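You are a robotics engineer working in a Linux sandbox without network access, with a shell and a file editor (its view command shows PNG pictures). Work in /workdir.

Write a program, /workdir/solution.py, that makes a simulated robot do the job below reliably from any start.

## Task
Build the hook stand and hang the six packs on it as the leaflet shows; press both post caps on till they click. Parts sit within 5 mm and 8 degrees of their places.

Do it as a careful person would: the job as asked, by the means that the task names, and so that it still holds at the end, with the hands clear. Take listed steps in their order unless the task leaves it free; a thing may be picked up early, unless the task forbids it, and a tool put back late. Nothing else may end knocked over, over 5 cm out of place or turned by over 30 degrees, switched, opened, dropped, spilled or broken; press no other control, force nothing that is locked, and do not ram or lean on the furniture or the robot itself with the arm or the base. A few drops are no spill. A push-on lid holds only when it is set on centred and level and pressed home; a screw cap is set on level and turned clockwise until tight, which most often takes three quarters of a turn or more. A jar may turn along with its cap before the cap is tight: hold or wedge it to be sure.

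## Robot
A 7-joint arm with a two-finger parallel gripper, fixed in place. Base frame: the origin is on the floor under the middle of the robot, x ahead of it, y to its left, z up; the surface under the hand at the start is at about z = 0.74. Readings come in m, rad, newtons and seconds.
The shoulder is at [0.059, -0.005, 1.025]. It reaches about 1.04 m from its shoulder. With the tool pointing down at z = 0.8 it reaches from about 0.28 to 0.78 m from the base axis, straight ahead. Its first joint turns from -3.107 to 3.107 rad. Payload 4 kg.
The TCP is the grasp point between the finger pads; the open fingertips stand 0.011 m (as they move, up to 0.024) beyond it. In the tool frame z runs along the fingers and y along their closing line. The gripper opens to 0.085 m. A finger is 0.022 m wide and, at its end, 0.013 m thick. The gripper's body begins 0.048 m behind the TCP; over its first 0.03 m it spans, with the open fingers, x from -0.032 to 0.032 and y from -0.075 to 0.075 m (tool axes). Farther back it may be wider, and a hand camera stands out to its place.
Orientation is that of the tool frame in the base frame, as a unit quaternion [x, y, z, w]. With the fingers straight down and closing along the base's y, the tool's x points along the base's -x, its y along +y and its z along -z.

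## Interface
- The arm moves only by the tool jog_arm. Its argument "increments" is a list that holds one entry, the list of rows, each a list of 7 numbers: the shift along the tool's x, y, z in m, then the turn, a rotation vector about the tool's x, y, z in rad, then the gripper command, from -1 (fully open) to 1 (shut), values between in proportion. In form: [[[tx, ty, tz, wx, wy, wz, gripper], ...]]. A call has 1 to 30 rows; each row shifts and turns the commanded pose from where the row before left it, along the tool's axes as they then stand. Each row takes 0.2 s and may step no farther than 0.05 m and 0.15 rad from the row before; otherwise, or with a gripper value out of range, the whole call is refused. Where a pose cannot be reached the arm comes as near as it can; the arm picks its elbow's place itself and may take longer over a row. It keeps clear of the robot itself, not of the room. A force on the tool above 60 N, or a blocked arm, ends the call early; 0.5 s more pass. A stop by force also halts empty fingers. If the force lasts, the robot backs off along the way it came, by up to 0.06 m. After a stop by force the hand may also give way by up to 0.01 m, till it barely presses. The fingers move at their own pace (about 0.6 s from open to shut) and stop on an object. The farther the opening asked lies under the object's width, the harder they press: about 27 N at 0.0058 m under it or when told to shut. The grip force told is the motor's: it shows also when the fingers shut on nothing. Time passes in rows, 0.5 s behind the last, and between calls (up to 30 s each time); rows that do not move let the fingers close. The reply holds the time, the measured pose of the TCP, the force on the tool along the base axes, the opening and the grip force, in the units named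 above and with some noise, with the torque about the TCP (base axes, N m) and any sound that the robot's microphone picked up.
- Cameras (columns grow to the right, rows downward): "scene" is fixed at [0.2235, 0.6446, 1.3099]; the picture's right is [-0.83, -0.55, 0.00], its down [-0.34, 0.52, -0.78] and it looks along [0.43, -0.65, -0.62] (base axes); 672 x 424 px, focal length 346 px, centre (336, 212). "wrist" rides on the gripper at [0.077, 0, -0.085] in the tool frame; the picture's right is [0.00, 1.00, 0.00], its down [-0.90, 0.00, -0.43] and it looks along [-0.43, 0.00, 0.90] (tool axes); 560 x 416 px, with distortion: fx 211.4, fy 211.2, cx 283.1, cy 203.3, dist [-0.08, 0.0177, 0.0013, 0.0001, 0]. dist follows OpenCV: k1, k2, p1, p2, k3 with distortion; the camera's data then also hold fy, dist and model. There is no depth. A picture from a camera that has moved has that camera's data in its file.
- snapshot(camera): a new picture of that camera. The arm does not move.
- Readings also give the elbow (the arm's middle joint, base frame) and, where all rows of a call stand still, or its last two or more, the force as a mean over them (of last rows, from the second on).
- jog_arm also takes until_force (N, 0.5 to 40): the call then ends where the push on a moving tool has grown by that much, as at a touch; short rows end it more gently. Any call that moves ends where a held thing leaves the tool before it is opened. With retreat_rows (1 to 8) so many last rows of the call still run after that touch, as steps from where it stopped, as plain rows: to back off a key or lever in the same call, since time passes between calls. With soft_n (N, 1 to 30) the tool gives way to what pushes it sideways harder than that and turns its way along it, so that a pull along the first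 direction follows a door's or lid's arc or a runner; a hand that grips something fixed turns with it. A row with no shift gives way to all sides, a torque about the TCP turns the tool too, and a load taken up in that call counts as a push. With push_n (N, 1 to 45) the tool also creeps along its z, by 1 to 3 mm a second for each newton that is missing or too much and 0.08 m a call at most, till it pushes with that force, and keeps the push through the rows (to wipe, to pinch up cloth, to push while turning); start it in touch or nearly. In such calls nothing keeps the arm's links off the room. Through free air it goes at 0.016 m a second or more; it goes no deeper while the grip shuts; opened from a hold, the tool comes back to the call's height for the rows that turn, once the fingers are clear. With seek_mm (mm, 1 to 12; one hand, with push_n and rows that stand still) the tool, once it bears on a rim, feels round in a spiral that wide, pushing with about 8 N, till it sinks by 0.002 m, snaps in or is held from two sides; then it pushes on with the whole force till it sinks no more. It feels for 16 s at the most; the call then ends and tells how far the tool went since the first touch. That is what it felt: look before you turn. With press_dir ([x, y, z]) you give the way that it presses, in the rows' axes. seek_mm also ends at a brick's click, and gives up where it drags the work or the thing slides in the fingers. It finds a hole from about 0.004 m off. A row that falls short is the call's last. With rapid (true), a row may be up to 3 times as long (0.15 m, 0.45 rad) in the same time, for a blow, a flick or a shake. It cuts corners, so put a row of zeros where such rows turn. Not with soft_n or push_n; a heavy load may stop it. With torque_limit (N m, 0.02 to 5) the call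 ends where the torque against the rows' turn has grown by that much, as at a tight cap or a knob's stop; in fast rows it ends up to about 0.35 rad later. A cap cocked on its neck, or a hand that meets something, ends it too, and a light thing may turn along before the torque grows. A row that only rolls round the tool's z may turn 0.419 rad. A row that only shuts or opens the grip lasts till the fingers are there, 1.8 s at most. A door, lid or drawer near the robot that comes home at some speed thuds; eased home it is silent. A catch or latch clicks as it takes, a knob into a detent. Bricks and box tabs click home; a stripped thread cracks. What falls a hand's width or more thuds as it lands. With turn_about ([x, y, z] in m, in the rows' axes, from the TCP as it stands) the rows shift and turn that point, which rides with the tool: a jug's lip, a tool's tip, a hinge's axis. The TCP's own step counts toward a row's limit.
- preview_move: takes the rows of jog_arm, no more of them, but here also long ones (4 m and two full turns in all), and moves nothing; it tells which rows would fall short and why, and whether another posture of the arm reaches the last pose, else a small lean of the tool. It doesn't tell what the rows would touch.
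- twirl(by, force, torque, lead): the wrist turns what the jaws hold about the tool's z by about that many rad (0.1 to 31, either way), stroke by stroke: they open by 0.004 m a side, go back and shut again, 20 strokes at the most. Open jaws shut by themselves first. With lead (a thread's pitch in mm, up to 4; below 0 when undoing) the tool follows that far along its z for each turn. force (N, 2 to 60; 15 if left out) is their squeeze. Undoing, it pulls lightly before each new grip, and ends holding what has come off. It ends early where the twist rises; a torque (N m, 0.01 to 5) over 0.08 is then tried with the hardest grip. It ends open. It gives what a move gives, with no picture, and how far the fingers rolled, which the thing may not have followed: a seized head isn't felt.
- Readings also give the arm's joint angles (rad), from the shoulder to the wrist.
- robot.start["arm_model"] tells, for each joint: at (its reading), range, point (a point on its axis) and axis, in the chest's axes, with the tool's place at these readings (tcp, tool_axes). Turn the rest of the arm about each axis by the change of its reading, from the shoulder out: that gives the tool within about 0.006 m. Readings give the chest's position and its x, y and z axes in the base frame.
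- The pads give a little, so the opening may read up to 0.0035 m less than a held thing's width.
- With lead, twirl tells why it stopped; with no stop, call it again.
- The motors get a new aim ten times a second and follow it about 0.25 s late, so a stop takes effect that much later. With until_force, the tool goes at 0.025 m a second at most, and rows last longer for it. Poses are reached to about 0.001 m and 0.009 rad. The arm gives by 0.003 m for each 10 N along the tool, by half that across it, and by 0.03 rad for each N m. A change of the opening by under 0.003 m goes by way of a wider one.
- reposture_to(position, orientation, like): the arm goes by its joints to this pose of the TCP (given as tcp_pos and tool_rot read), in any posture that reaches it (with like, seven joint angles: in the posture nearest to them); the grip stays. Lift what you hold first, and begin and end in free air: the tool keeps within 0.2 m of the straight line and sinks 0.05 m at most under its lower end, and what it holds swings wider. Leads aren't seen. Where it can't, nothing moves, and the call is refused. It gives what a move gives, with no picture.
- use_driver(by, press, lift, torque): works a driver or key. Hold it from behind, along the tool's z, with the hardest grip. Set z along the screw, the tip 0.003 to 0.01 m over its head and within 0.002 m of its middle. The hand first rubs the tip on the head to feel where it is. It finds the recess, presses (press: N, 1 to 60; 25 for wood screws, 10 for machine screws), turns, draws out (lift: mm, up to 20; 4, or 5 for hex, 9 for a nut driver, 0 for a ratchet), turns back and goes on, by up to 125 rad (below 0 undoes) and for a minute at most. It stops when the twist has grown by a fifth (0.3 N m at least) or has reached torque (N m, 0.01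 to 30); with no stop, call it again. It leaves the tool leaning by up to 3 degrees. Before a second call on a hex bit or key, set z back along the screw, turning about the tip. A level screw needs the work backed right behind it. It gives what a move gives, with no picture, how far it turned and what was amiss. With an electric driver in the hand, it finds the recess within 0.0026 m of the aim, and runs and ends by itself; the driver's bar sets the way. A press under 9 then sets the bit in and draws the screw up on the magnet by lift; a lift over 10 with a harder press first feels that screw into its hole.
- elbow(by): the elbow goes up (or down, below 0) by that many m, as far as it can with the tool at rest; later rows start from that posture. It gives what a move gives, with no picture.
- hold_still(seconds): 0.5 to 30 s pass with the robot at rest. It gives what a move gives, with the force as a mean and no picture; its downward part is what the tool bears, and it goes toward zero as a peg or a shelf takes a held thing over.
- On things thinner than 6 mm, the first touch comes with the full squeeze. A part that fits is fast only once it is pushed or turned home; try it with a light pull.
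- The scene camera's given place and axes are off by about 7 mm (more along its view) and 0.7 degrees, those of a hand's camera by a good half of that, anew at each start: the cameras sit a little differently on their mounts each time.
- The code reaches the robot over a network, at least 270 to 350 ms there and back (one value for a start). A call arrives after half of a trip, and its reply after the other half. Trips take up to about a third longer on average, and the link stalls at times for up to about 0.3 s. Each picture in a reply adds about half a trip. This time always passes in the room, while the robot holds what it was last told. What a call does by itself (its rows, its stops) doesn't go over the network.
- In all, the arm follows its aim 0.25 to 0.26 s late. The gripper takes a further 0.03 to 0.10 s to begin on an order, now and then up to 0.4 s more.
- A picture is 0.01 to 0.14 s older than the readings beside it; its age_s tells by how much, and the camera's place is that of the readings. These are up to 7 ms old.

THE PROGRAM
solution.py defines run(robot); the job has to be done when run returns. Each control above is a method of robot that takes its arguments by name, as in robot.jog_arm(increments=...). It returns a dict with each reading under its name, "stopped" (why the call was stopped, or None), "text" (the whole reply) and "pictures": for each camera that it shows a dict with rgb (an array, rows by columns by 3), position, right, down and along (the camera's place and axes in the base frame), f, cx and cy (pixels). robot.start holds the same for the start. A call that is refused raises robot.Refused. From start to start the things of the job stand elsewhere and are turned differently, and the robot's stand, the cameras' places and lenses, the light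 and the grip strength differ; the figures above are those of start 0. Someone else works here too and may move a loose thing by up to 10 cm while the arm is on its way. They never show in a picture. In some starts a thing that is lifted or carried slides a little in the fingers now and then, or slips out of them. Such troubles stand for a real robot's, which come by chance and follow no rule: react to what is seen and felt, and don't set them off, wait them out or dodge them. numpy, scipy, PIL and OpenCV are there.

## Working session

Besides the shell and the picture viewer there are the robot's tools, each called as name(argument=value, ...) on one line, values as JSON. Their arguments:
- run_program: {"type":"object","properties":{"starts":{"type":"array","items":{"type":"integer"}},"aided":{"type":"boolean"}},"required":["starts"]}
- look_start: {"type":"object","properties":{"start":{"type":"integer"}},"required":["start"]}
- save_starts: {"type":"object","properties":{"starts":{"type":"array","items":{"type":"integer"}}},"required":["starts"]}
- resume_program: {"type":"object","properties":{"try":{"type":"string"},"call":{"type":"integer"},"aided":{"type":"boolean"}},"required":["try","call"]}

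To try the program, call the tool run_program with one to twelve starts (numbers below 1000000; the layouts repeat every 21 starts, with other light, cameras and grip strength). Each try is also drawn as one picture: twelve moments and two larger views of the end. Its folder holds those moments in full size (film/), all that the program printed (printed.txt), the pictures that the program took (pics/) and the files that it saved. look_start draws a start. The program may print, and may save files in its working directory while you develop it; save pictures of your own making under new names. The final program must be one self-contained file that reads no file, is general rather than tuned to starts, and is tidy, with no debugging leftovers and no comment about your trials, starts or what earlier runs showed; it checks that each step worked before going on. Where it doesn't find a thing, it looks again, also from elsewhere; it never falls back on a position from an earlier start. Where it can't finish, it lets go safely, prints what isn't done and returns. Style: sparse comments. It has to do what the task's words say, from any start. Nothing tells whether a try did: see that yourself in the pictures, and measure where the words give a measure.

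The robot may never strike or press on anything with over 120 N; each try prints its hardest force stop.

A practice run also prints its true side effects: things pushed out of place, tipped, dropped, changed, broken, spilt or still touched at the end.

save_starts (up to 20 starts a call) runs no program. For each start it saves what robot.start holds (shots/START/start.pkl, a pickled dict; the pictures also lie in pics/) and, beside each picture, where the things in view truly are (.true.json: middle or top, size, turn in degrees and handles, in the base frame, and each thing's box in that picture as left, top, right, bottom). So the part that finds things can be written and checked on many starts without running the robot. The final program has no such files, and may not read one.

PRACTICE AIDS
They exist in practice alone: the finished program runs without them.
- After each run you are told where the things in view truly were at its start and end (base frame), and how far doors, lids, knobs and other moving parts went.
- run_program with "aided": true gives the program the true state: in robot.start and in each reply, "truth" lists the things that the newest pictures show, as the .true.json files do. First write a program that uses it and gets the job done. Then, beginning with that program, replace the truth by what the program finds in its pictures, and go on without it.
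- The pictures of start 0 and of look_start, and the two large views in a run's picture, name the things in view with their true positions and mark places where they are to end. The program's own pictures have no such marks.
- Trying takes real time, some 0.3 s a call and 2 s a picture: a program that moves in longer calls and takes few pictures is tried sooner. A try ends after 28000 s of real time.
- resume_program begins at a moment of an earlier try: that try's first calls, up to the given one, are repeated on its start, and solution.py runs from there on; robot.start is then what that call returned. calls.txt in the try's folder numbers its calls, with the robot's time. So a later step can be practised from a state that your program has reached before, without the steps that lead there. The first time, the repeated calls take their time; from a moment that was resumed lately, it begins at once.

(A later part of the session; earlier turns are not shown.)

```bash
cd /workdir && wc -l src/*.py && for k in 180 182; do echo == $k; grep -h "STAGED\|TROUBLE\|!!\|nudge \|blocked" runs/024_start$k/log.txt | cut -c1-170 | head -70; done
```

```text
    94 src/a_geom.py
   195 src/b_models.py
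   332 src/c_vision.py
   375 src/c_x_find.py
    91 src/d_kin.py
    75 src/e_world.py
   252 src/f_arm.py
   101 src/g_grips.py
   340 src/h_job.py
   723 src/i_work.py
  2578 total
== 180
286 653s c62 w14 STAGED hook [-15.8 -61.6 342.0] 
287 661s c62 w14 TROUBLE the part left the fingers None 
446 1015s c91 w18 STAGED pack [-144.2 156.6 151.0] 
447 1022s c91 w18 TROUBLE the part left the fingers None 
736 1622s c137 w26 STAGED sign [102.6 -306.6 323.2] 
737 1627s c137 w26 TROUBLE the part left the fingers None 
1085 2523s c254 w37 TROUBLE the fingers did not get hold of the part None 
1128 2622s c261 w38 TROUBLE the fingers did not get hold of the part None 
1168 2716s c298 w39 nudge sign 8.14 [-0.057 -0.057 0.000] 
1246 2975s c319 w42 TROUBLE the part is caught None 
1293 3084s c327 w43 TROUBLE the part is caught None 
1326 3167s c364 w44 nudge sign 5.78 [0.074 0.031 0.000] 
1344 3244s c367 w45 TROUBLE the part has moved None 
1423 3432s c391 w47 blocked sign inf blue 
1479 3564s c403 w48 blocked sign inf orange 
1688 4057s c461 w54 blocked sign inf green 
== 182
851 2154s c324 w33 STAGED hook [-9.0 -310.6 327.8] 
852 2160s c324 w33 TROUBLE the part left the fingers None 
1015 2591s c404 w38 !! reposture_to thud None 
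1015 2591s c404 w38 TROUBLE the part left the fingers None 
1084 2784s c434 w40 !! reposture_to None the held thing left the tool; the commanded pose is now the measured one 
1084 2784s c434 w40 TROUBLE the part left the fingers the held thing left the tool; the commanded pose is now the measured one 
1489 3702s c507 w50 !! reposture_to thud the held thing left the tool; the commanded pose is now the measured one 
1489 3702s c507 w50 TROUBLE the part left the fingers the held thing left the tool; the commanded pose is now the measured one 
```

```bash
cd /workdir && cat src/h_job.py
```

```text
# ---------------------------------------------------------------- what is where

COUNTS = {'sign': 1, 'blue': 2, 'green': 2, 'orange': 2, 'cap': 2, 'bar': 1, 'hook': 3}
WEAK, SURE, CERTAIN = 0.18, 0.3, 0.42
LOW, TALL = (bulk(box(3000, 3000, (-500, top))) for top in (112, 215))


class Part:
    """A part of the kit. A lost one is sought round the point last; its old pose is still kept clear of.

    doubts counts down the tries that are left to get it out of the stand's way. least is the mark that shows it to
    be still at its place. failed and duds are the grips by which and the places at which it could not be taken.
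    """

    def __init__(self, kind, T=None, last=None):
        self.kind, self.T, self.last, self.least = kind, T, last, SURE
        self.slot, self.pics, self.failed, self.duds = None, [], [], []
        self.doubts = 0 if kind.name in ('post', 'bar', 'sign') else 6

    @property
    def lost(self):
        return self.last is not None

    @property
    def centre(self):
        return self.last if self.lost else apply(self.T, self.kind.body.centre)

    def missed(self, reason):
        """Notes a vain try at taking the part; gives the trouble to raise."""
        self.duds.append(self.centre)
        return Trouble(reason)

    def worth(self, mark, T):
        """A sighting's mark, less what speaks against its place."""
        centre = apply(T, self.kind.body.centre)
        doubts = sum(np.linalg.norm(centre - dud) < 0.04 for dud in self.duds)
        return mark * 0.75 ** (doubts * (mark < 0.6)) if mark > WEAK else 0


class Scene:
    """What is where, and the looking that it takes to know."""

    def __init__(self, robot):
        self.arm = Arm(robot, self.obstacles, self.clutter, self.hazard)
        self.fixed, self.parts, self.held = [(bulk(box(3000, 3000, (-100, 300))), pose(Z * TABLE))], [], None
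        self.stand = self.top = self.tray = self.board = self.leaflet = self.bench = None

    def things(self, *but):
        return [(part.kind.body, part.T) for part in self.parts if part.T is not None and part not in (self.held, *but)]

    def obstacles(self, *but):
        return self.fixed + ([] if self.stand is None else [(BASE, self.stand)]) + self.things(*but)

    def clutter(self):
        """Up to where things may stand that are not known."""
        return [(TALL if any(part.lost and part.kind.name == 'post' for part in self.parts) else LOW, pose(Z * TABLE))]

    def hazard(self, points):
        """How ill a part would land from each of the points: off the bench's edge, or in the stand."""
        over_stand = (np.abs(apply(inv(self.stand), points)[:, :2]) < (0.15, 0.07)).all(1)
        return 6 * soft(-apply(inv(self.tray), points)[:, :2], (0.15, 0.725), 0.11).max(1) + 1.5 * over_stand

    def loose(self, *but):
        return [part for part in self.parts if not part.slot and part not in (self.held, *but)]

    def has(self, name):
        """How many parts of that kind are on the stand."""
        return sum(part.kind.name == name for part in self.parts if part.slot)

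    def judge(self, kind, pics, *but):
        """A judge that is not misled by known things which hide the kind or look like it."""
        others = self.things(*but, *[part for part in self.parts if part.lost])
        others += {'hook': [(RACK, self.tray), (LEAFLET, self.leaflet)], 'sign': [(STRIP, self.stand)],
                   'post': [(RACK, self.tray), (LEAFLET, self.leaflet), (STRIP, self.stand)],
                   'bar': [(BASE, self.stand), (LEAFLET, self.leaflet)]}.get(kind.name, [])
        if self.arm.load:
            others += [(self.arm.load[0], pic.tool @ self.arm.load[1]) for pic in pics]
        return Judge(kind, pics, others, [(TRAY_FACE, self.tray), (BOARD_FACE, self.board), (BASE, self.stand)])

    def views(self, *wishes):
        pics = [self.arm.view(target, distance, **options) for target, distance, options in wishes]
        return [pic for pic in pics if pic]

    def close_ups(self, point, count, distance, slant, besides=(), **options):
        pics = []
        for _ in range(count):
            pics += self.views((point, distance, dict(slant=slant, besides=[*besides, *pics], **options)))
        return pics

    def portraits(self, part, count=2, slant=0.5, besides=()):
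        """Close-ups of a part, from across its length and past what stands about."""
        kind = part.kind
        return self.close_ups(apply(part.T, kind.body.centre), count, 0.13 + 0.7 * kind.body.radius, slant, besides,
                              hiders=self.obstacles(part), length=part.T[:3, :3] @ kind.length)

    def possible(self, kind, T, *but):
        """Whether a part can rest at T: not in the air, and not where one of its kind is known to be."""
        known = [part for part in self.parts if part.kind is kind and not part.lost and part not in (self.held, *but)]
        return (gap(shape_cloud(kind.body), T[None], self.obstacles(*but))[0] < 10 * MM
                and not any(kind.overlaps(T, part.T) for part in known))

    def search(self, kind, pics, area, count=1, props=()):
        """Parts of the kind that are not known yet, as (pose, mark); none that would be inside a fixture."""
        found = self.judge(kind, pics).search(area, count + (5 if kind.name == 'hook' else 3), count, props)
        return [(T, mark) for T, mark in found if self.bench.holds(T[:3, 3]) and self.possible(kind, T)
                and LEAFLET.depth(apply(inv(self.leaflet) @ T, [kind.body.centre])).min() > -10 * MM
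                and gap(shape_cloud(kind.body), T[None], self.fixed[3:])[0] > -12 * MM]

    def find_base(self, pics):
        area = Area(pose(Z * TABLE), (-0.1, 0.85), (-0.75, 0.8), 5 * MM)
        for bearing, radius in ((12, 0.45), (55, 0.45), (-35, 0.45), (30, 0.6), (-10, 0.6), (75, 0.4)):
            pics += self.views((apply(rot(Z, bearing * DEG), [radius, 0, TABLE]), 0.5, {}))
            balance(self.arm.lens, pics, area.points(2), 0.6)
            for T, mark in Judge(KINDS['base'], pics, []).search(area, 7)[:1]:
                note('base', mark)  #dbg
                if mark > 0.25:
                    return T
        raise Trouble('the base is nowhere to be seen')

    def find_fixtures(self, pics):
        """The tray lies left of the base, the board right of it and the leaflet behind."""
        def facing_out(T, out):
            return T if T[:3, 0] @ out > 0 else T @ HALF_TURN[0]

        base, others = self.stand[:3, 3], [(BASE, self.stand)]
        radial = pose(base) @ rot(Z, heading(base))
        found = Judge(KINDS['tray'], pics, others).search(Area(radial, (-0.25, 0.35), (0.15, 0.45), 8 * MM), 2)
        if not found or found[0][1] < SURE:
            return False
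        self.tray = facing_out(found[0][0], base)
        found = Judge(KINDS['board'], pics, others).search(Area(self.tray, (-0.15, 0.15), (-0.75, -0.45), 8 * MM), 2)
        if not found or found[0][1] < SURE:
            return False
        self.board = facing_out(found[0][0], self.tray[:3, 0])
        judge, near = Judge(KINDS['leaflet'], pics, []), facing(pics, apply(self.tray @ at(210, -300), PANEL.centre), 6)
        if not near:
            return False
        grid = np.array([self.tray @ at(x, y) @ rot(Z, a) for x in range(140, 300, 12) for y in range(-440, -170, 12) for a in (-0.1, 0, 0.1)])
        self.leaflet, mark = judge.trim(judge.polish(grid[judge.cover(grid, near).argmax()], near, 0.4), near)
        note('fixtures', found[0][1], mark)  #dbg
        return mark > SURE

    def set_fixtures(self):
        self.bench = Area(self.tray, (-0.27, 0.4), (-0.8, 0.3))
        self.fixed = [(GROUND, pose(Z * TABLE)), (BOARD, self.board), (LEAFLET, self.leaflet)] + [
            (shape, self.tray) for shape in (TRAY, RACK, SHELVES, NEXT_BENCH)]

    def survey(self):
        arm, pics = self.arm, []
        arm.line(lifted(arm.T, max(1100 - arm.T[2, 3] / MM, 1)))
        self.stand = self.find_base(pics)
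        base = self.stand[:3, 3]
        for spread, out, far in ((30, 0.1, 0.5), (42, 0.0, 0.52), (20, 0.15, 0.46)):
            pics += self.views(*[(apply(rot(Z, k * spread * DEG), base + unit(base * [1, 1, 0]) * out * (k == 0)), far, {})
                                 for k in (1, 0, -1)])
            balance(arm.lens, pics, Area(pose(base) @ rot(Z, heading(base)), (-0.12, 0.15), (-0.35, 0.35)).points(3))
            self.stand, = calibrate(arm.lens, [(KINDS['base'].edges, self.stand)], pics)
            if self.find_fixtures(pics):
                break
        else:
            raise Trouble('the tray, the board and the leaflet are not all to be seen')
        self.set_fixtures()
        self.fixed += [(LOW, pose(Z * TABLE)), (bulk(box(180, (-100, 40), (0, 210))), self.board)]
        places = [(-170, -600), (90, -580), (-190, -380), (-190, -150), (-190, 90), (60, 130), (190, 60), (110, -90)]
        pics += self.views(*[(apply(self.tray @ at(*place), 0 * X), 0.33, {}) for place in places])
        out = heading(self.tray[:3, 0])
        pics += self.views(*[(base + self.tray[:3, 1] * aside, far, dict(roll=out + roll, wish=Z + self.tray[:3, :2] @ lean))
                             for aside, far, roll, lean in ((0.05, 0.24, np.pi / 2, (0, 0)), (0, 0.3, np.pi, (0, 0)),
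                                                            (0, 0.3, 0.0, (-0.5, 0)), (-0.04, 0.24, -np.pi / 2, (0, 0.3)))])
        balance(arm.lens, pics, Area(self.tray, (-0.2, 0.18), (-0.76, -0.12)).points(3))
        self.stand, self.tray, self.board = calibrate(
            arm.lens, [(KINDS[name].edges, T) for name, T in (('base', self.stand), ('tray', self.tray), ('board', self.board))], pics)
        self.leaflet = Judge(KINDS['leaflet'], pics, []).trim(self.leaflet, facing(pics, apply(self.leaflet, PANEL.centre), 6))[0]
        self.set_fixtures()
        self.top, self.parts = self.stand, [Part(KINDS['post'], self.board @ T) for T in HOLDERS]
        unsure = []
        for name, count in COUNTS.items():
            found = self.search(KINDS[name], pics, self.bench, count)
            note(name, *[mark for _, mark in found])  #dbg
            for T, mark in (found + [(None, 0)] * count)[:count]:
                self.parts.append(Part(KINDS[name], T) if mark > 0.15 else Part(KINDS[name], last=base))
                unsure += self.parts[-1:] * bool(mark < CERTAIN)
        for part in unsure:
            with contextlib.suppress(Trouble):
                self.locate(part)
        note('survey', dump=self)  #dbg

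    def settled(self, part, T):
        """T without a lean that the part cannot have. A post's edges tell little of its height, so it is let down."""
        kind, middle = part.kind, pose(part.kind.body.centre)
        if kind.name != 'hook' and T[2, 2] > np.cos((12 if kind.name in ('cap', 'sign') else 4) * DEG):
            T = pose((T @ middle)[:3, 3], axes_from(Z, T[:3, 0])) @ inv(middle)
        if kind.name != 'post':
            return T
        if abs(T[2, 2]) > STEEP:
            return T @ pose(-Z * self.judge(kind, []).ground(T, 1)[1].min() / T[2, 2])
        pivot, pitches = pose(apply(T, Z * 0.08)), tilted(unit(np.cross(T[:3, 2], Z)), *sorted(range(-6, 7), key=abs))
        poses = np.array([lifted(pivot @ pitch @ inv(pivot) @ T, mm) for mm in range(-10, 1) for pitch in pitches])
        k = np.argmax(gap(shape_cloud(POST), poses, self.obstacles(part), 1 * MM) > -0.7 * MM)
        return poses[k] if k >= len(pitches) else T

    def inspect(self, part, besides=()):
        """Looks closely at where a loose part is thought to be; gives its mark, its pose and the pictures."""
        def merit(sighting):
            T, mark = sighting
            tips = kind.name == 'hook' and not upheld(shape_cloud(HOOK), HOOK_WEIGHT, T[None], self.obstacles(part))[0]
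            return mark * self.possible(kind, T, part) * (0.6 if tips else 1)

        kind, low = part.kind, apply(part.T, part.kind.body.corners)[:, 2].min()
        foot = np.r_[apply(part.T, kind.body.centre)[:2], low if low > TABLE + 0.06 else TABLE]
        pics = self.portraits(part, besides=besides)
        judge = self.judge(kind, pics, part)
        found = [judge.trim(part.T, pics)]
        if kind.name != 'post' or found[0][1] < SURE or part.T[2, 2] < 0.9:
            found.append(judge.near(foot))
            if part.lost and max(mark for _, mark in found) < 0.6:
                found += [judge.refine([part.T], pics), judge.propped(foot, self.obstacles(part))]
        T, mark = max(found, key=merit)
        if kind.name == 'hook' and mark > 0.1 and (part.lost or merit((T, mark)) < CERTAIN):
            T, mark = max(found + judge.about_rod(T, self.obstacles(part)), key=merit)
        if kind.name == 'post' and abs(T[2, 2]) < STEEP:
            T, mark = judge.lengthwise(T)
        if kind.name == 'cap' and mark > WEAK:
            if abs(T[2, 2]) < 0.7:
                end = T[:3, 2] * np.sign(-T[:2, 2] @ T[:2, 3])
                pics += self.close_ups(apply(T, CAP.centre), 1, 0.14, 0, wish=end + Z, hiders=self.obstacles(part))
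            T, mark = self.judge(kind, pics, part).open_end(T)
        T = self.settled(part, T)
        note('inspect', kind.name, *[f[1] for f in found], self.possible(kind, T, part), part=(part, T))  #dbg
        return mark * self.possible(kind, T, part), T, pics

    def berths(self, part):
        """The free holders and sockets near a lost post: it may have dropped into one, where it is hard to make out."""
        places = [self.board @ T for T in HOLDERS] + [self.stand @ at(x, POST_Y, POST_Z) for x in (-POST_X, POST_X)]
        taken = [other.centre for other in self.parts if other.kind is part.kind and not other.lost]
        return [T for T in places if part.kind.name == 'post' and np.linalg.norm((T[:3, 3] - part.last)[:2]) < 0.07
                and all(np.linalg.norm(apply(T, POST.centre) - centre) > 0.02 for centre in taken)]

    def candidates(self, part):
        """Poses that look like a lost part: round its last place, on top of the stand and all over the bench.

        Faint likenesses away from its last place come last.
        """
        yield from self.berths(part)
        below, aloft, pics, faint = np.r_[part.last[:2], TABLE], apply(self.stand, Z * 0.17), [], []
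        places = [apply(self.tray @ at(x, y), 0 * X) for x in (-170, 20, 200) for y in range(150, -760, -220)]
        places = [aloft] * self.has('bar') + sorted(places, key=lambda p: np.linalg.norm(p - below))
        for place, slant in [(below, 0.3), (below, 0.75)] + [(place, 0.3) for place in places]:
            pics = pics[-4:] + self.close_ups(place, 2, 0.3, slant, pics[-2:], hiders=self.obstacles(part))
            area = Area(pose(place), (-0.22, 0.22), (-0.22, 0.22))
            for T, mark in self.search(part.kind, pics, area, 1, self.obstacles(part))[:3]:
                note('candidate', part.kind.name, mark, T[:3, 3], part=(part, T))  #dbg
                if mark > (WEAK if place is below else SURE):
                    yield T
                elif mark > WEAK:
                    faint.append((T, mark))
        yield from (T for T, _ in sorted(faint, key=lambda f: -f[1])[:10])

    def locate(self, part):
        """Makes sure where a loose part is. A faint likeness is taken if seen twice, or when nothing better turns up."""
        found = [] if part.lost else [self.inspect(part)]
        if part.lost or part.worth(*found[0][:2]) < part.least:
            part.last, part.doubts, old = part.centre, 6 * (part.kind.name != 'post'), part.T
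            for T in self.candidates(part):
                part.T = T
                found.append(self.inspect(part))
                if SURE < part.worth(*found[-1][:2]) < CERTAIN:
                    _, part.T, pics = found[-1]
                    found.append(self.inspect(part, pics))
                part.T = old
                alike = [part.worth(mark, A) for mark, A, _ in found if part.kind.off(A, found[-1][1])[0] < 6 * MM]
                if max(alike) > CERTAIN or sum(worth > SURE for worth in alike) > 1:
                    break
        found = [f for f in found if part.worth(*f[:2])]
        if not found:
            raise Missing(f'a {part.kind.name} part is nowhere to be seen')
        mark, part.T, part.pics = max(found, key=lambda f: part.worth(*f[:2]))
        part.last, part.least = None, min(SURE, 0.7 * mark)

    def check_neighbours(self, part):
        """Looks in a part's close-ups whether the loose parts beside it still lie as they did."""
        for other in self.loose(part):
            if other.lost or np.linalg.norm(other.centre - part.centre) > 0.07 + other.kind.body.radius:
                continue
            T, mark = self.judge(other.kind, part.pics, other).trim(other.T, part.pics)
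            note('neighbour', other.kind.name, mark, other.kind.off(T, other.T)[0] * 1000, part=(other, T))  #dbg
            if mark < SURE or other.kind.off(T, other.T)[0] > 3 * MM:
                self.locate(other)

    def check_stand(self, pics):
        """Says whether the stand is where it was; if not, it is found anew, with all that is on it."""
        kind = KINDS['base']
        T, share = self.judge(kind, pics).fit(self.stand, pics)
        shift = np.linalg.norm(apply(T, STRIP.corners) - apply(self.stand, STRIP.corners), axis=1).max()
        note('stand', share, shift * 1000, twist(inv(self.stand) @ T) * 1000)  #dbg
        if share > 0.65 and shift < (3 if self.has('bar') else 1.5) * MM:
            return True
        pics = self.close_ups(self.stand[:3, 3], 2, 0.42, 0.3)
        T, share = self.judge(kind, pics).fit(self.stand, pics, 10)
        if share < 0.7:
            judge = self.judge(kind, pics, *[part for part in self.parts if part.slot])
            found = [judge.trim(self.stand, pics)] + judge.search(Area(self.stand, (-0.2, 0.2), (-0.2, 0.2), 5 * MM), 4)
            T, mark = max(found, key=lambda f: f[1])
            if mark < 0.25:
                raise Trouble('the stand is nowhere to be seen')
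        self.move_stand(T)
        pics += self.close_ups(self.stand[:3, 3], 2, 0.3, 0.3)
        judge = self.judge(kind, pics)
        T, share = max((judge.fit(self.stand @ at(x), pics, 10) for x in (0, -15, 15)), key=lambda f: f[1])
        note('stand anew', share, twist(inv(self.stand) @ T) * 1000)  #dbg
        if share > 0.55:
            self.move_stand(T)
        self.follow_lean(pics)
        return False

    def move_stand(self, T):
        self.move_top(T @ inv(self.stand) @ self.top)
        self.stand = T

    def move_top(self, T):
        motion, self.top = untwist(twist(T @ inv(self.top))), untwist(twist(T))
        for part in self.parts:
            if part.slot:
                part.T = motion @ part.T

    def follow_lean(self, pics):
        """The posts have play in their sockets, so the top of the stand leans as it is loaded."""
        if self.has('cap') < 2:
            return
        others = self.things(*[part for part in self.parts if part.kind.name in ('post', 'bar', 'cap')])
        others += [(self.arm.load[0], pic.tool @ self.arm.load[1]) for pic in pics if self.arm.load]
        pivot = at(0, POST_Y, 27)
        frames = [self.top @ pivot @ lean for lean in tilted(X, 0, 1.2, -1.2)]
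        T, share = max((fit([(BAR_IN_PLACE, 'dark'), (CAPS_IN_PLACE, 'red')], F @ inv(pivot), pics,
                            (1.5, 0.1, 0.1, 0.7, 0.05, 0.5), F, others) for F in frames), key=lambda f: f[1])
        note('lean', share, apply(inv(self.stand) @ T, np.array([0, 40, 172]) * MM) * 1000)  #dbg
        if share > 0.3:
            self.move_top(T)
```

```bash
cd /workdir && sed -n 1,400p src/i_work.py
```

```text
# ---------------------------------------------------------------- handling parts

STEADY = {'hook': [rot(X, 0.07)] + tilted(Y, 90, -90, 135, -135), 'cap': tilted(X, 0, 90), 'post': tilted(X, 0, 90),
          'bar': tilted(X, 0, 90), 'sign': tilted(X, 0, 90)}
SITE = bulk(box(140, (28, 52), (0, 212)), box(105, (-62, 45), (78, 200)))
FINGERS = bulk(Solid(np.concatenate([solid.corners for solid in hand_solids(0)[:6:5]]) / MM))
PACK_RESTS = tilted(X, 0, 90) + tilted(Y, 90)


def varied(grips, cost, count):
    """The cheapest few grips that differ in the way that the hand points."""
    chosen = []
    for g in np.argsort(cost)[:np.isfinite(cost).sum()]:
        if all(np.abs(grips.T[g, :3, :3] - grips.T[k, :3, :3]).max() > 0.2 for k in chosen):
            chosen.append(g)
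    return np.array(chosen[:count], int)


def grounded(kind, T):
    """T with the part's middle over the origin and its lowest point at that level."""
    T = pose(R=T[:3, :3]) @ pose(-kind.body.centre)
    return shifted(T, -Z * apply(T, kind.body.corners)[:, 2].min())


def turned_like(kind, T, like):
    middle = pose(kind.body.centre)
    return pose((T @ middle)[:3, 3], like[:3, :3]) @ inv(middle)


def barred(kind, T):
    """For each grip inf if the bench is in its way when the part rests as at T, else 0."""
    grips, poses = GRIPS[kind.name], grounded(kind, T) @ kind.some_twins
    room = [gap(hand_cloud(w), poses @ G, [(GROUND, np.eye(4))], 2 * MM).max() for G, w in zip(grips.T, grips.width)]
    return np.where(np.array(room) > 1.5 * MM, 0, np.inf)


def cheapest(cost, stances, q):
    best = cost.argmin(0), np.arange(cost.shape[1])
    return cost[best], stances[best], q[best]


def upward(T):
    return np.stack([lifted(T, 45), T], -3)


class Handling(Scene):
    """Picking up, carrying and setting down. A path is a list of poses that lead a part to where it rests."""

    def __init__(self, robot):
        super().__init__(robot)
        self.shaken, self.grip = False, None

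    def grip_costs(self, kind, path, things, firm=True):
        """For each grip its least cost on the path, with the tool's pose in the part's frame and the angles for that."""
        grips, twins = GRIPS[kind.name], kind.twins[:, None]
        cost, q = hold_costs(self.arm, path @ twins, grips.T, grips.width, things, grips.loose & firm)
        return cheapest(cost, twins @ grips.T, q)

    def skew_costs(self, part, things):
        """Like grip_costs, for a hand that is turned or leant off the part's faces: shutting it then turns the part."""
        grips, twins = GRIPS[part.kind.name], part.kind.some_twins[:, None]
        tools = part.T @ twins @ grips.T
        pads = tools[..., :3, 3] + tools[..., :3, 2] * (finger_tip(grips.width)[:, None] - 6) * MM
        skews = tilted(Z, -30, -15, 15, 30) + tilted(unit(np.cross(part.centre, Z)), 10, 20)
        tools = np.concatenate([pose(pads) @ skew @ pose(-pads) @ tools for skew in skews])
        cost, q = hold_costs(self.arm, upward(np.eye(4))[None], tools.reshape(-1, 4, 4), np.tile(grips.width + 16, len(tools)),
                             things + [(part.kind.body, part.T)])
        return cheapest(cost.reshape(len(tools), -1) + 3, inv(part.T) @ tools, q.reshape(len(tools), -1, 7))

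    def free_spots(self, part, count, shun):
        """Places on the bench with room round them, the handiest first."""
        grid = np.array([(x, y, 0) for x in range(-160, 330, 20) for y in range(-740, 250, 20)]) * MM
        things = self.obstacles(part)[1:] + [(bulk(box(150, (-110, 75), 50)), self.stand)]
        spots, costs = [], []
        for floor in (0, 8 * MM):
            points = apply(self.tray, grid) + Z * floor
            room = np.min([shape.depth(apply(inv(T), points + Z * 2 * MM)).min(1) for shape, T in things
                           if not floor or shape not in (TRAY, BOARD)], 0)
            if floor:
                room = np.minimum(room, np.minimum(np.minimum(grid[:, 0] + 0.04, 0.125 - grid[:, 0]), 0.115 - np.abs(grid[:, 1])))
            for p, r in zip(points[room > 0.03], room[room > 0.03]):
                if shun is None or np.linalg.norm(p - shun) > 0.17:
                    spots.append(p)
                    costs.append(((np.hypot(*p[:2]) - 0.5) / 0.15) ** 2 - 40 * min(r, 0.085) + np.linalg.norm(p - part.centre))
        chosen = []
        for k in np.argsort(costs):
            if all(np.linalg.norm(spots[k] - p) > 0.07 for p in chosen):
                chosen.append(spots[k])
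        return chosen[:count]

    def stopovers(self, part, shun=None):
        """For each way of resting, the poses in which the part can be set down, each with its twins."""
        kind = part.kind
        for spots, rest in itertools.product(np.array_split(self.free_spots(part, 16, shun), 4), STEADY.get(kind.name, PACK_RESTS)):
            T = grounded(kind, rest)
            yaws = np.arange(0, 360 if rest[2, 2] < 0.5 else 360 / len(kind.twins), 30) * DEG
            poses = (pose(np.reshape(spots, (-1, 1, 3))) @ rot(Z, yaws) @ T).reshape(-1, 4, 4)
            clear = gap(shape_cloud(kind.body), lifted(poses, 7), self.obstacles(part), 10 * MM) > 4 * MM
            x, y, z = np.moveaxis(apply(inv(self.tray) @ poses, kind.body.corners), -1, 0)
            poses = poses[clear & (x.min(1) > -0.195) & ((z.min(1) < 4 * MM) | (np.abs(y).max(1) < 0.115))]
            if len(poses):
                yield poses[:, None] @ kind.some_twins

    def stop_costs(self, stops, grips, widths, things):
        """The cost of each grip at each twin of each stopover."""
        cost = hold_costs(self.arm, upward(stops.reshape(-1, 4, 4)), grips, widths, things)[0]
        lying = np.arccos(np.clip(stops[..., 2, 2], -1, 1))
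        return cost.reshape(*stops.shape[:2], len(grips)) + 0.6 * lying[..., None]

    def pick_costs(self, part, path, *gone):
        grips, things = GRIPS[part.kind.name], self.obstacles(part, *gone)
        cost, stance, q = self.grip_costs(part.kind, path, things)
        if ((cost + grips.cost).min() > 4.5 or part.failed) and not part.slot:
            options = self.grip_costs(part.kind, path, things, False), self.skew_costs(part, things)
            cost, stance, q = cheapest(*map(np.array, zip(*options)))
        for g in part.failed:
            cost = cost + 2 * (np.abs(grips.T[:, :3, :3] - grips.T[g, :3, :3]).max((1, 2)) < 0.3)
        return cost + grips.cost, stance, q

    def plan(self, part, pick, place_cost, shun):
        """The cheapest way to bring the part on: its cost, the first grip, and a stopover or None.

        pick and place_cost are what each grip costs where the part is and where it is to go.
        """
        grips, things = GRIPS[part.kind.name], self.obstacles(part) + [(SITE, self.stand)]
        g = (pick + np.minimum(place_cost, 99)).argmin()
        cost, stop = pick[g] + place_cost[g] if shun is None else np.inf, None
        indirect = np.minimum(place_cost, 8 + barred(part.kind, np.eye(4))) if cost > 7 else None
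        for tried, stops in enumerate(self.stopovers(part, shun) if cost > 7 else ()):
            if cost < (9 if tried < 3 else 13) and tried:
                break
            onward = (place_cost if stops[0, 0, 2, 2] > 0.5 else indirect) + grips.cost
            unusable = barred(part.kind, stops[0, 0])
            down, up = varied(grips, pick + unusable, 6), varied(grips, onward + unusable, 10)
            if not len(down):
                continue
            first = self.stop_costs(stops, grips.T[down], grips.width[down], things) + pick[down]
            total, able = np.full(len(stops), 30.0), np.isfinite(first).any((1, 2))
            if len(up) and able.any():
                second = self.stop_costs(stops[able], grips.T[up], grips.width[up], things) + onward[up]
                total[able] = np.minimum(second.min((1, 2)), 30)
            total += 2 + first.min((1, 2))
            k = total.argmin()
            if total[k] < cost:
                twin, j = divmod(first[k].argmin(), len(down))
                cost, g, stop = total[k], down[j], stops[k, twin]
        return cost, g, stop

    def pushes(self, part, way):
        """Poses of the shut hand, just short of a part, from which it would push that squarely along the way."""
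        def room(ahead=0):
            return gap(cloud, inv(shifted(tools, way * ahead * MM)) @ part.T, [(FINGERS, np.eye(4))], 15 * MM) / MM

        count, cloud = 3000, shape_cloud(part.kind.body)
        leans = RANDOM.normal(size=(count, 3)) * (0.4, 0.3, 0) - Y * np.clip(2.5 * np.hypot(*part.centre[:2]) - 1.3, 0, 1)
        tips = rot(Z, heading(part.centre)) @ pose(R=turn(leans)) @ rot(X, np.pi) @ rot(Z, RANDOM.uniform(-np.pi, np.pi, count))
        points = RANDOM.choice(apply(part.T, cloud.points.reshape(-1, 3)), count) + RANDOM.normal(size=(count, 3)) * 5 * MM
        tools = pose(points - way * 30 * MM) @ tips @ at(z=-finger_tip(0))
        tools = shifted(tools, np.outer(points[:, 2] - apply(tools, FINGERS.corners)[..., 2].min(1), Z))
        tools = tools[self.arm.kin.guesses(tools)[1] & (points[:, 2] > TABLE + 2 * MM)]
        for _ in range(4):
            tools = shifted(tools, np.outer(room() - 6, way) * MM)
        tools = tools[room(11) < -2]
        for back in (0, 20, 40):
            tools = tools[gap(hand_cloud(0), tools @ at(z=-back), [(part.kind.body, part.T)], 5 * MM) > 4 * MM]
        return tools

    def nudges(self, part):
        """Ways to slide a loose part, as cost, tool pose, angles and shift."""
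        kind, things = part.kind, self.obstacles(part)
        for way in rot(Z, np.arange(16) * np.pi / 8)[:, :3, 0]:
            steps = np.outer(range(0, 90, 5), way) * MM
            room = gap(shape_cloud(kind.body), shifted(lifted(part.T, 3), steps), things[1:], 30 * MM)
            ends = [k for k in (4, 9, 16) if room[:k + 1].min() > min(room[0], 0) - 1 * MM]
            tools = self.pushes(part, way) if ends else ()
            for k in ends if len(tools) else ():
                cost, q = (row[0] for row in hold_costs(self.arm, pose(steps[k + 1::-1])[None], tools, np.zeros(len(tools)), things))
                cost += 4 * np.abs(np.cross(way, tools[:, :3, 3] + tools[:, :3, 2] * 20 * MM - part.centre)[:, 2]) / kind.body.radius
                for back in (25, BACK):
                    cost[gap(hand_cloud(0), shifted(tools @ at(z=-back), steps[k]), things, 3 * MM) < 2 * MM] = np.inf
                best, centre = cost.argmin(), part.centre + steps[k]
                if np.isfinite(cost[best]):
                    grip = self.grip_costs(kind, upward(shifted(part.T, steps[k])), things, False)[0] + GRIPS[kind.name].cost
                    place = 3 * self.hazard(centre[None])[0] - 100 * room[k] + 30 * abs(np.hypot(*centre[:2]) - 0.55)
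                    yield cost[best] + min(grip.min(), 14) + place, tools[best], q[best], steps[k]

    def nudge(self, part):
        """Slides a part that is hard to grip to a better place with the shut fingertips; says whether it could."""
        arm, best = self.arm, min(self.nudges(part), key=lambda option: option[0], default=None)
        note('nudge', part.kind.name, best and best[0], best and best[3])  #dbg
        if not best:
            return False
        _, tool, q, shift = best
        play = unit(shift) * 6 * MM
        part.duds.append(part.centre)
        arm.fingers(0)
        arm.approach(tool @ at(z=-BACK), q)
        if arm.line(tool, until_force=5, step=0.01):
            arm.line(shifted(tool, play + shift), until_force=6, step=0.004)
            part.T = shifted(part.T, (arm.T[:3, 3] - tool[:3, 3] - play) * (1, 1, 0))
            note('nudged', bool(arm.stopped), (arm.T[:3, 3] - tool[:3, 3]) * 1000, arm.force)  #dbg
            arm.line(shifted(arm.T, -play))
        arm.line(arm.T @ at(z=-BACK))
        return True

    def roomiest(self, openings, way):
        """The first of the openings that leaves the hand room on its way, else the one that leaves most."""
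        return max(openings, key=lambda w: gap(hand_cloud(w), way, self.obstacles()[1:], 3.5 * MM).min())

    def pick(self, part, path, g, stance, q):
        """Takes hold of the part with grip g, the tool at stance in the part's frame, and runs the path backwards.

        Says whether the part sits in the fingers as the grip has it; a hand that comes askew may fail to turn it.
        """
        arm, kind = self.arm, part.kind
        grip, width = GRIPS[kind.name].T[g], GRIPS[kind.name].width[g]
        way = np.array([part.T @ stance @ at(z=-back) for back in (0, 15, 30, BACK)])
        wide = self.roomiest(width + np.array((22, 16, 12, 8, 28)), way)
        arm.fingers(wide)
        arm.approach(way[-1], q)
        pic = arm.look()
        judge = self.judge(kind, part.pics + [pic], part)
        T = judge.trim(part.T, judge.pics)[0]
        here, mark = judge.fit(T, [pic])
        note('pick', kind.name, g, mark, np.array(kind.off(here, T)) * 1000, twist(inv(part.T) @ T) * 1000, part=(part, T))  #dbg
        if mark < min(part.least, SURE) or kind.off(here, T)[0] > 5 * MM:
            raise part.missed('the part has moved')
        T = turned_like(kind, T, part.T) if part.slot else self.settled(part, kind.aligned(T, part.T))
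        path, part.T, goal = T @ inv(part.T) @ path, T, T @ stance
        deepest = goal @ at(z=3 * (width == 2 * ROD_RADIUS))
        arm.line(goal @ at(z=15 - BACK))
        arm.line(deepest, until_force=5, step=0.01)
        blocked = arm.stopped and apply(inv(arm.T), goal[:3, 3])[2] > 3 * MM
        if not arm.stopped:
            arm.settle(deepest)
        if not blocked:
            arm.fingers(0)
        note('grip', blocked, width, arm.opening, arm.reply['finger_force'], arm.force, twist(inv(goal) @ arm.T) * 1000)  #dbg
        square, askew = arm.opening < width + 2.5, kind.off(goal @ inv(grip), T)[1] > 0.1
        if blocked or arm.opening < max(width - 4.5, 1) or not (square or askew and arm.opening < width + 12):
            part.failed.append(g)
            arm.fingers(wide)
            arm.line(goal @ at(z=-BACK))
            raise part.missed('the fingers did not get hold of the part')
        hold = grip @ untwist(twist(inv(goal) @ arm.T) * [1, 0, 1, 0, 1, 0]) if square else inv(T) @ arm.T
        self.held, self.grip, arm.load = part, g, (kind.body, inv(hold))
        self.vacate(part)
        if not arm.line(*(path[-2::-1] @ inv(T) @ arm.T), until_force=15, step=0.01):
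            note('stuck', arm.stopped, arm.force)  #dbg
            arm.pause()
            part.failed.append(g)
            arm.line(goal, until_force=5, step=0.01)
            self.release()
            raise part.missed('the part is caught')
        part.least, part.duds = SURE, []
        if self.slipped():
            self.check_hold(arm.look())
            arm.line(lifted(arm.T, 35), until_force=10)
        return square

    def slipped(self):
        """Whether the fingers have come to hold a thinner piece of the part."""
        return self.arm.opening < GRIPS[self.held.kind.name].width[self.grip] - 4.5

    def vacate(self, part):
        if part.slot:
            part.slot.part, part.slot.done, self.shaken = None, False, True
        part.slot = None

    def bring(self, path, twins):
        """Carries the held part to the start of the path; gives the twin of it that is to be run."""
        arm = self.arm
        paths, grip = path @ np.array(twins)[:, None], inv(arm.load[1])
        cost, q = hold_costs(arm, paths, grip[None], [round(arm.opening)], self.obstacles(), need=0.3 * MM)
        k = cost[:, 0].argmin()
        if not np.isfinite(cost[k, 0]):
            raise Trouble('the part cannot be put there as it is held')
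        arm.approach(paths[k, 0] @ grip, q[k, 0])
        return twins[k]

    def check_hold(self, pic):
        """Sees whether the part has slid or swung in the fingers; gives the share of its edges that were found."""
        def attempt(start, aside, slide, spin, reach, favour):
            plumb = pose(tool[:3, 3], axes_from(down, np.cross(tool[:3, 1], down)))
            A, share = fit(kind.edges, start, [pic], (aside, 0.3, slide, 0.3, spin, 0.3), plumb, reach=reach)
            return [(share + favour, A)] * (share > 0.4)

        kind, tool = self.held.kind, pic.tool
        T, down = tool @ self.arm.load[1], unit(tool[:3, 1] * tool[2, 1] - Z)
        slides = shifted(T, np.outer(range(0, 70, 5), down) * MM)
        if self.slipped():
            room = gap(hand_cloud(self.arm.opening + 4), inv(slides) @ tool, [(kind.body, np.eye(4))])
            slides = slides[np.argmax(room > -0.5 * MM):]
        T = slides[0]
        tight, share = fit(kind.edges, T, [pic], (0.7, 0.2, 0.7, 0.3, 1, 0.3), tool)
        found = [(share + 0.06, tight)] + attempt(T, 1.2, 0.6, 1, 6, 0.06) + attempt(T, 5, 5, 8, 24, -0.06)
        for start in slides[:5]:
            found += attempt(start, 0.6, 2.5, 1.2, 8, 0.03)
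        share, best = max(found, key=lambda f: f[0] - 15 * kind.off(f[1], T)[0])
        if share < CERTAIN:
            for start in slides[1:7]:
                found += attempt(start, 2, 2.5, 3, 10, 0)
            for start in (T @ kind.mistaken).reshape(-1, 4, 4) if kind.name == 'post' else ():
                found += attempt(start, 0.6, 2.5, 1.2, 0, -0.05)
            pads = tool @ at(z=finger_tip(self.arm.opening) - 6)
            for swing in tilted(Y, *both_ways(20, 40, 60, 80)):
                found += attempt(pads @ swing @ inv(pads) @ T, 5, 5, 8, 24, -0.08)
            share, best = max(found, key=lambda f: f[0])
        note('in hand', found[0][0], share, twist(inv(tool) @ best @ inv(self.arm.load[1])) * 1000, part=(self.held, best))  #dbg
        self.arm.load = (kind.body, inv(tool) @ best)
        return share

    def release(self):
        arm, part = self.arm, self.held
        arm.ease()
        part.T, part.pics = arm.T @ arm.load[1], []
        wide = self.roomiest(arm.opening + np.array((10, 8, 6)), arm.T @ np.array([at(z=-back) for back in (0, 15, 30)]))
        arm.load = self.held = None
        arm.fingers(wide)
        arm.line(arm.T @ at(z=-25), until_force=8, step=0.01)
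        arm.line(arm.T @ at(z=25 - BACK))

    def set_down(self, T):
        arm = self.arm
        self.bring(upward(lifted(T, 3)), [np.eye(4)])
        self.check_hold(arm.look())
        tool = T @ inv(arm.load[1])
        if arm.line(lifted(tool, 12), until_force=4):
            arm.line(lifted(tool, -45), until_force=2, step=0.002)
        note('set down', arm.stopped, twist(inv(T) @ arm.T @ arm.load[1]) * 1000)  #dbg
        self.release()

    def set_aside(self):
        """Sets the held part down at the best free place, if need be in a way in which it will tip over."""
        arm, part = self.arm, self.held
        part.T, part.doubts = arm.T @ arm.load[1], 3
        for stops in self.stopovers(part):
            cost = self.stop_costs(lifted(stops, 3), inv(arm.load[1])[None], [round(arm.opening)], self.obstacles())
            if np.isfinite(cost.min()):
                return self.set_down(stops.reshape(-1, 4, 4)[cost.argmin()])
        low = apply(part.T, part.kind.body.corners)[:, 2].min()
        poses = np.array([pose(spot + Z * (0.06 - low)) @ rot(Z, yaw) @ pose(-part.centre * [1, 1, 0]) @ arm.T
                          for spot in self.free_spots(part, 4, None) for yaw in np.arange(8) * np.pi / 4])
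        k, q = arm.choose(poses, np.arange(len(poses)) // 8 * 0.3)
        if k is not None:
            arm.travel(q)
        self.let_down()

    def let_down(self):
        self.arm.line(lifted(self.arm.T, -400), until_force=2, step=0.005)
        self.release()

    def empty_hand(self):
        """After trouble: leaves the hand empty. Gives the part that fell from it, if one did."""
        arm = self.arm
        for put in (self.set_aside, self.set_aside, self.let_down):
            with contextlib.suppress(Trouble):
                arm.pause()
                if arm.load:
                    put()
            if not arm.load:
                break
        fallen, self.held, arm.load = self.held, None, None
        if fallen:
            fallen.T, fallen.last = None, arm.T[:3, 3]
        if fallen and fallen.kind.name == 'post':
            with contextlib.suppress(Trouble):
                arm.line(lifted(arm.T, 60), until_force=8)
        return fallen


# ---------------------------------------------------------------- the job

class Slot:
    """A place on the stand: the kind of part, where it ends in the stand's frame, and how far above it sets off."""

    def __init__(self, step, name, x, y, z, rise=0):
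        self.step, self.kind, self.goal, self.rise = step, KINDS[name], at(x, y, z), rise
        self.hangs, self.clips, self.column = not rise, name in ('hook', 'sign'), x
        self.part, self.done = None, False


COLUMNS = (('blue', -80), ('orange', 0), ('green', 80))
CLIPPED = dict(loose=(1.5, 1, 1, 1, 1, 2), pivot=Z * CLIP_DEPTH * MM)
DROOP = at(z=CLIP_DEPTH) @ rot(X, 0.045) @ at(z=-CLIP_DEPTH)
SLIDE = 15 * MM
PATIENCE = 40


def leaflet_steps():
    return ([Slot('a post', 'post', x, POST_Y, POST_Z, 90) for x in (-POST_X, POST_X)]
            + [Slot('the notched bar', 'bar', 0, POST_Y, BAR_Z, 56)]
            + [Slot('a post cap', 'cap', x, POST_Y, CAP_Z, 25) for x in (-POST_X, POST_X)]
            + [Slot('a hook', 'hook', x, POST_Y, CLIP_Z, 40) for _, x in COLUMNS]
            + [Slot(f'the {row} {colour} pack', colour, x, y, PACK_Z)
               for row, y in (('rear', 9), ('front', -25)) for colour, x in COLUMNS]
            + [Slot('the header sign', 'sign', 0, POST_Y, CLIP_Z, 42)])
```

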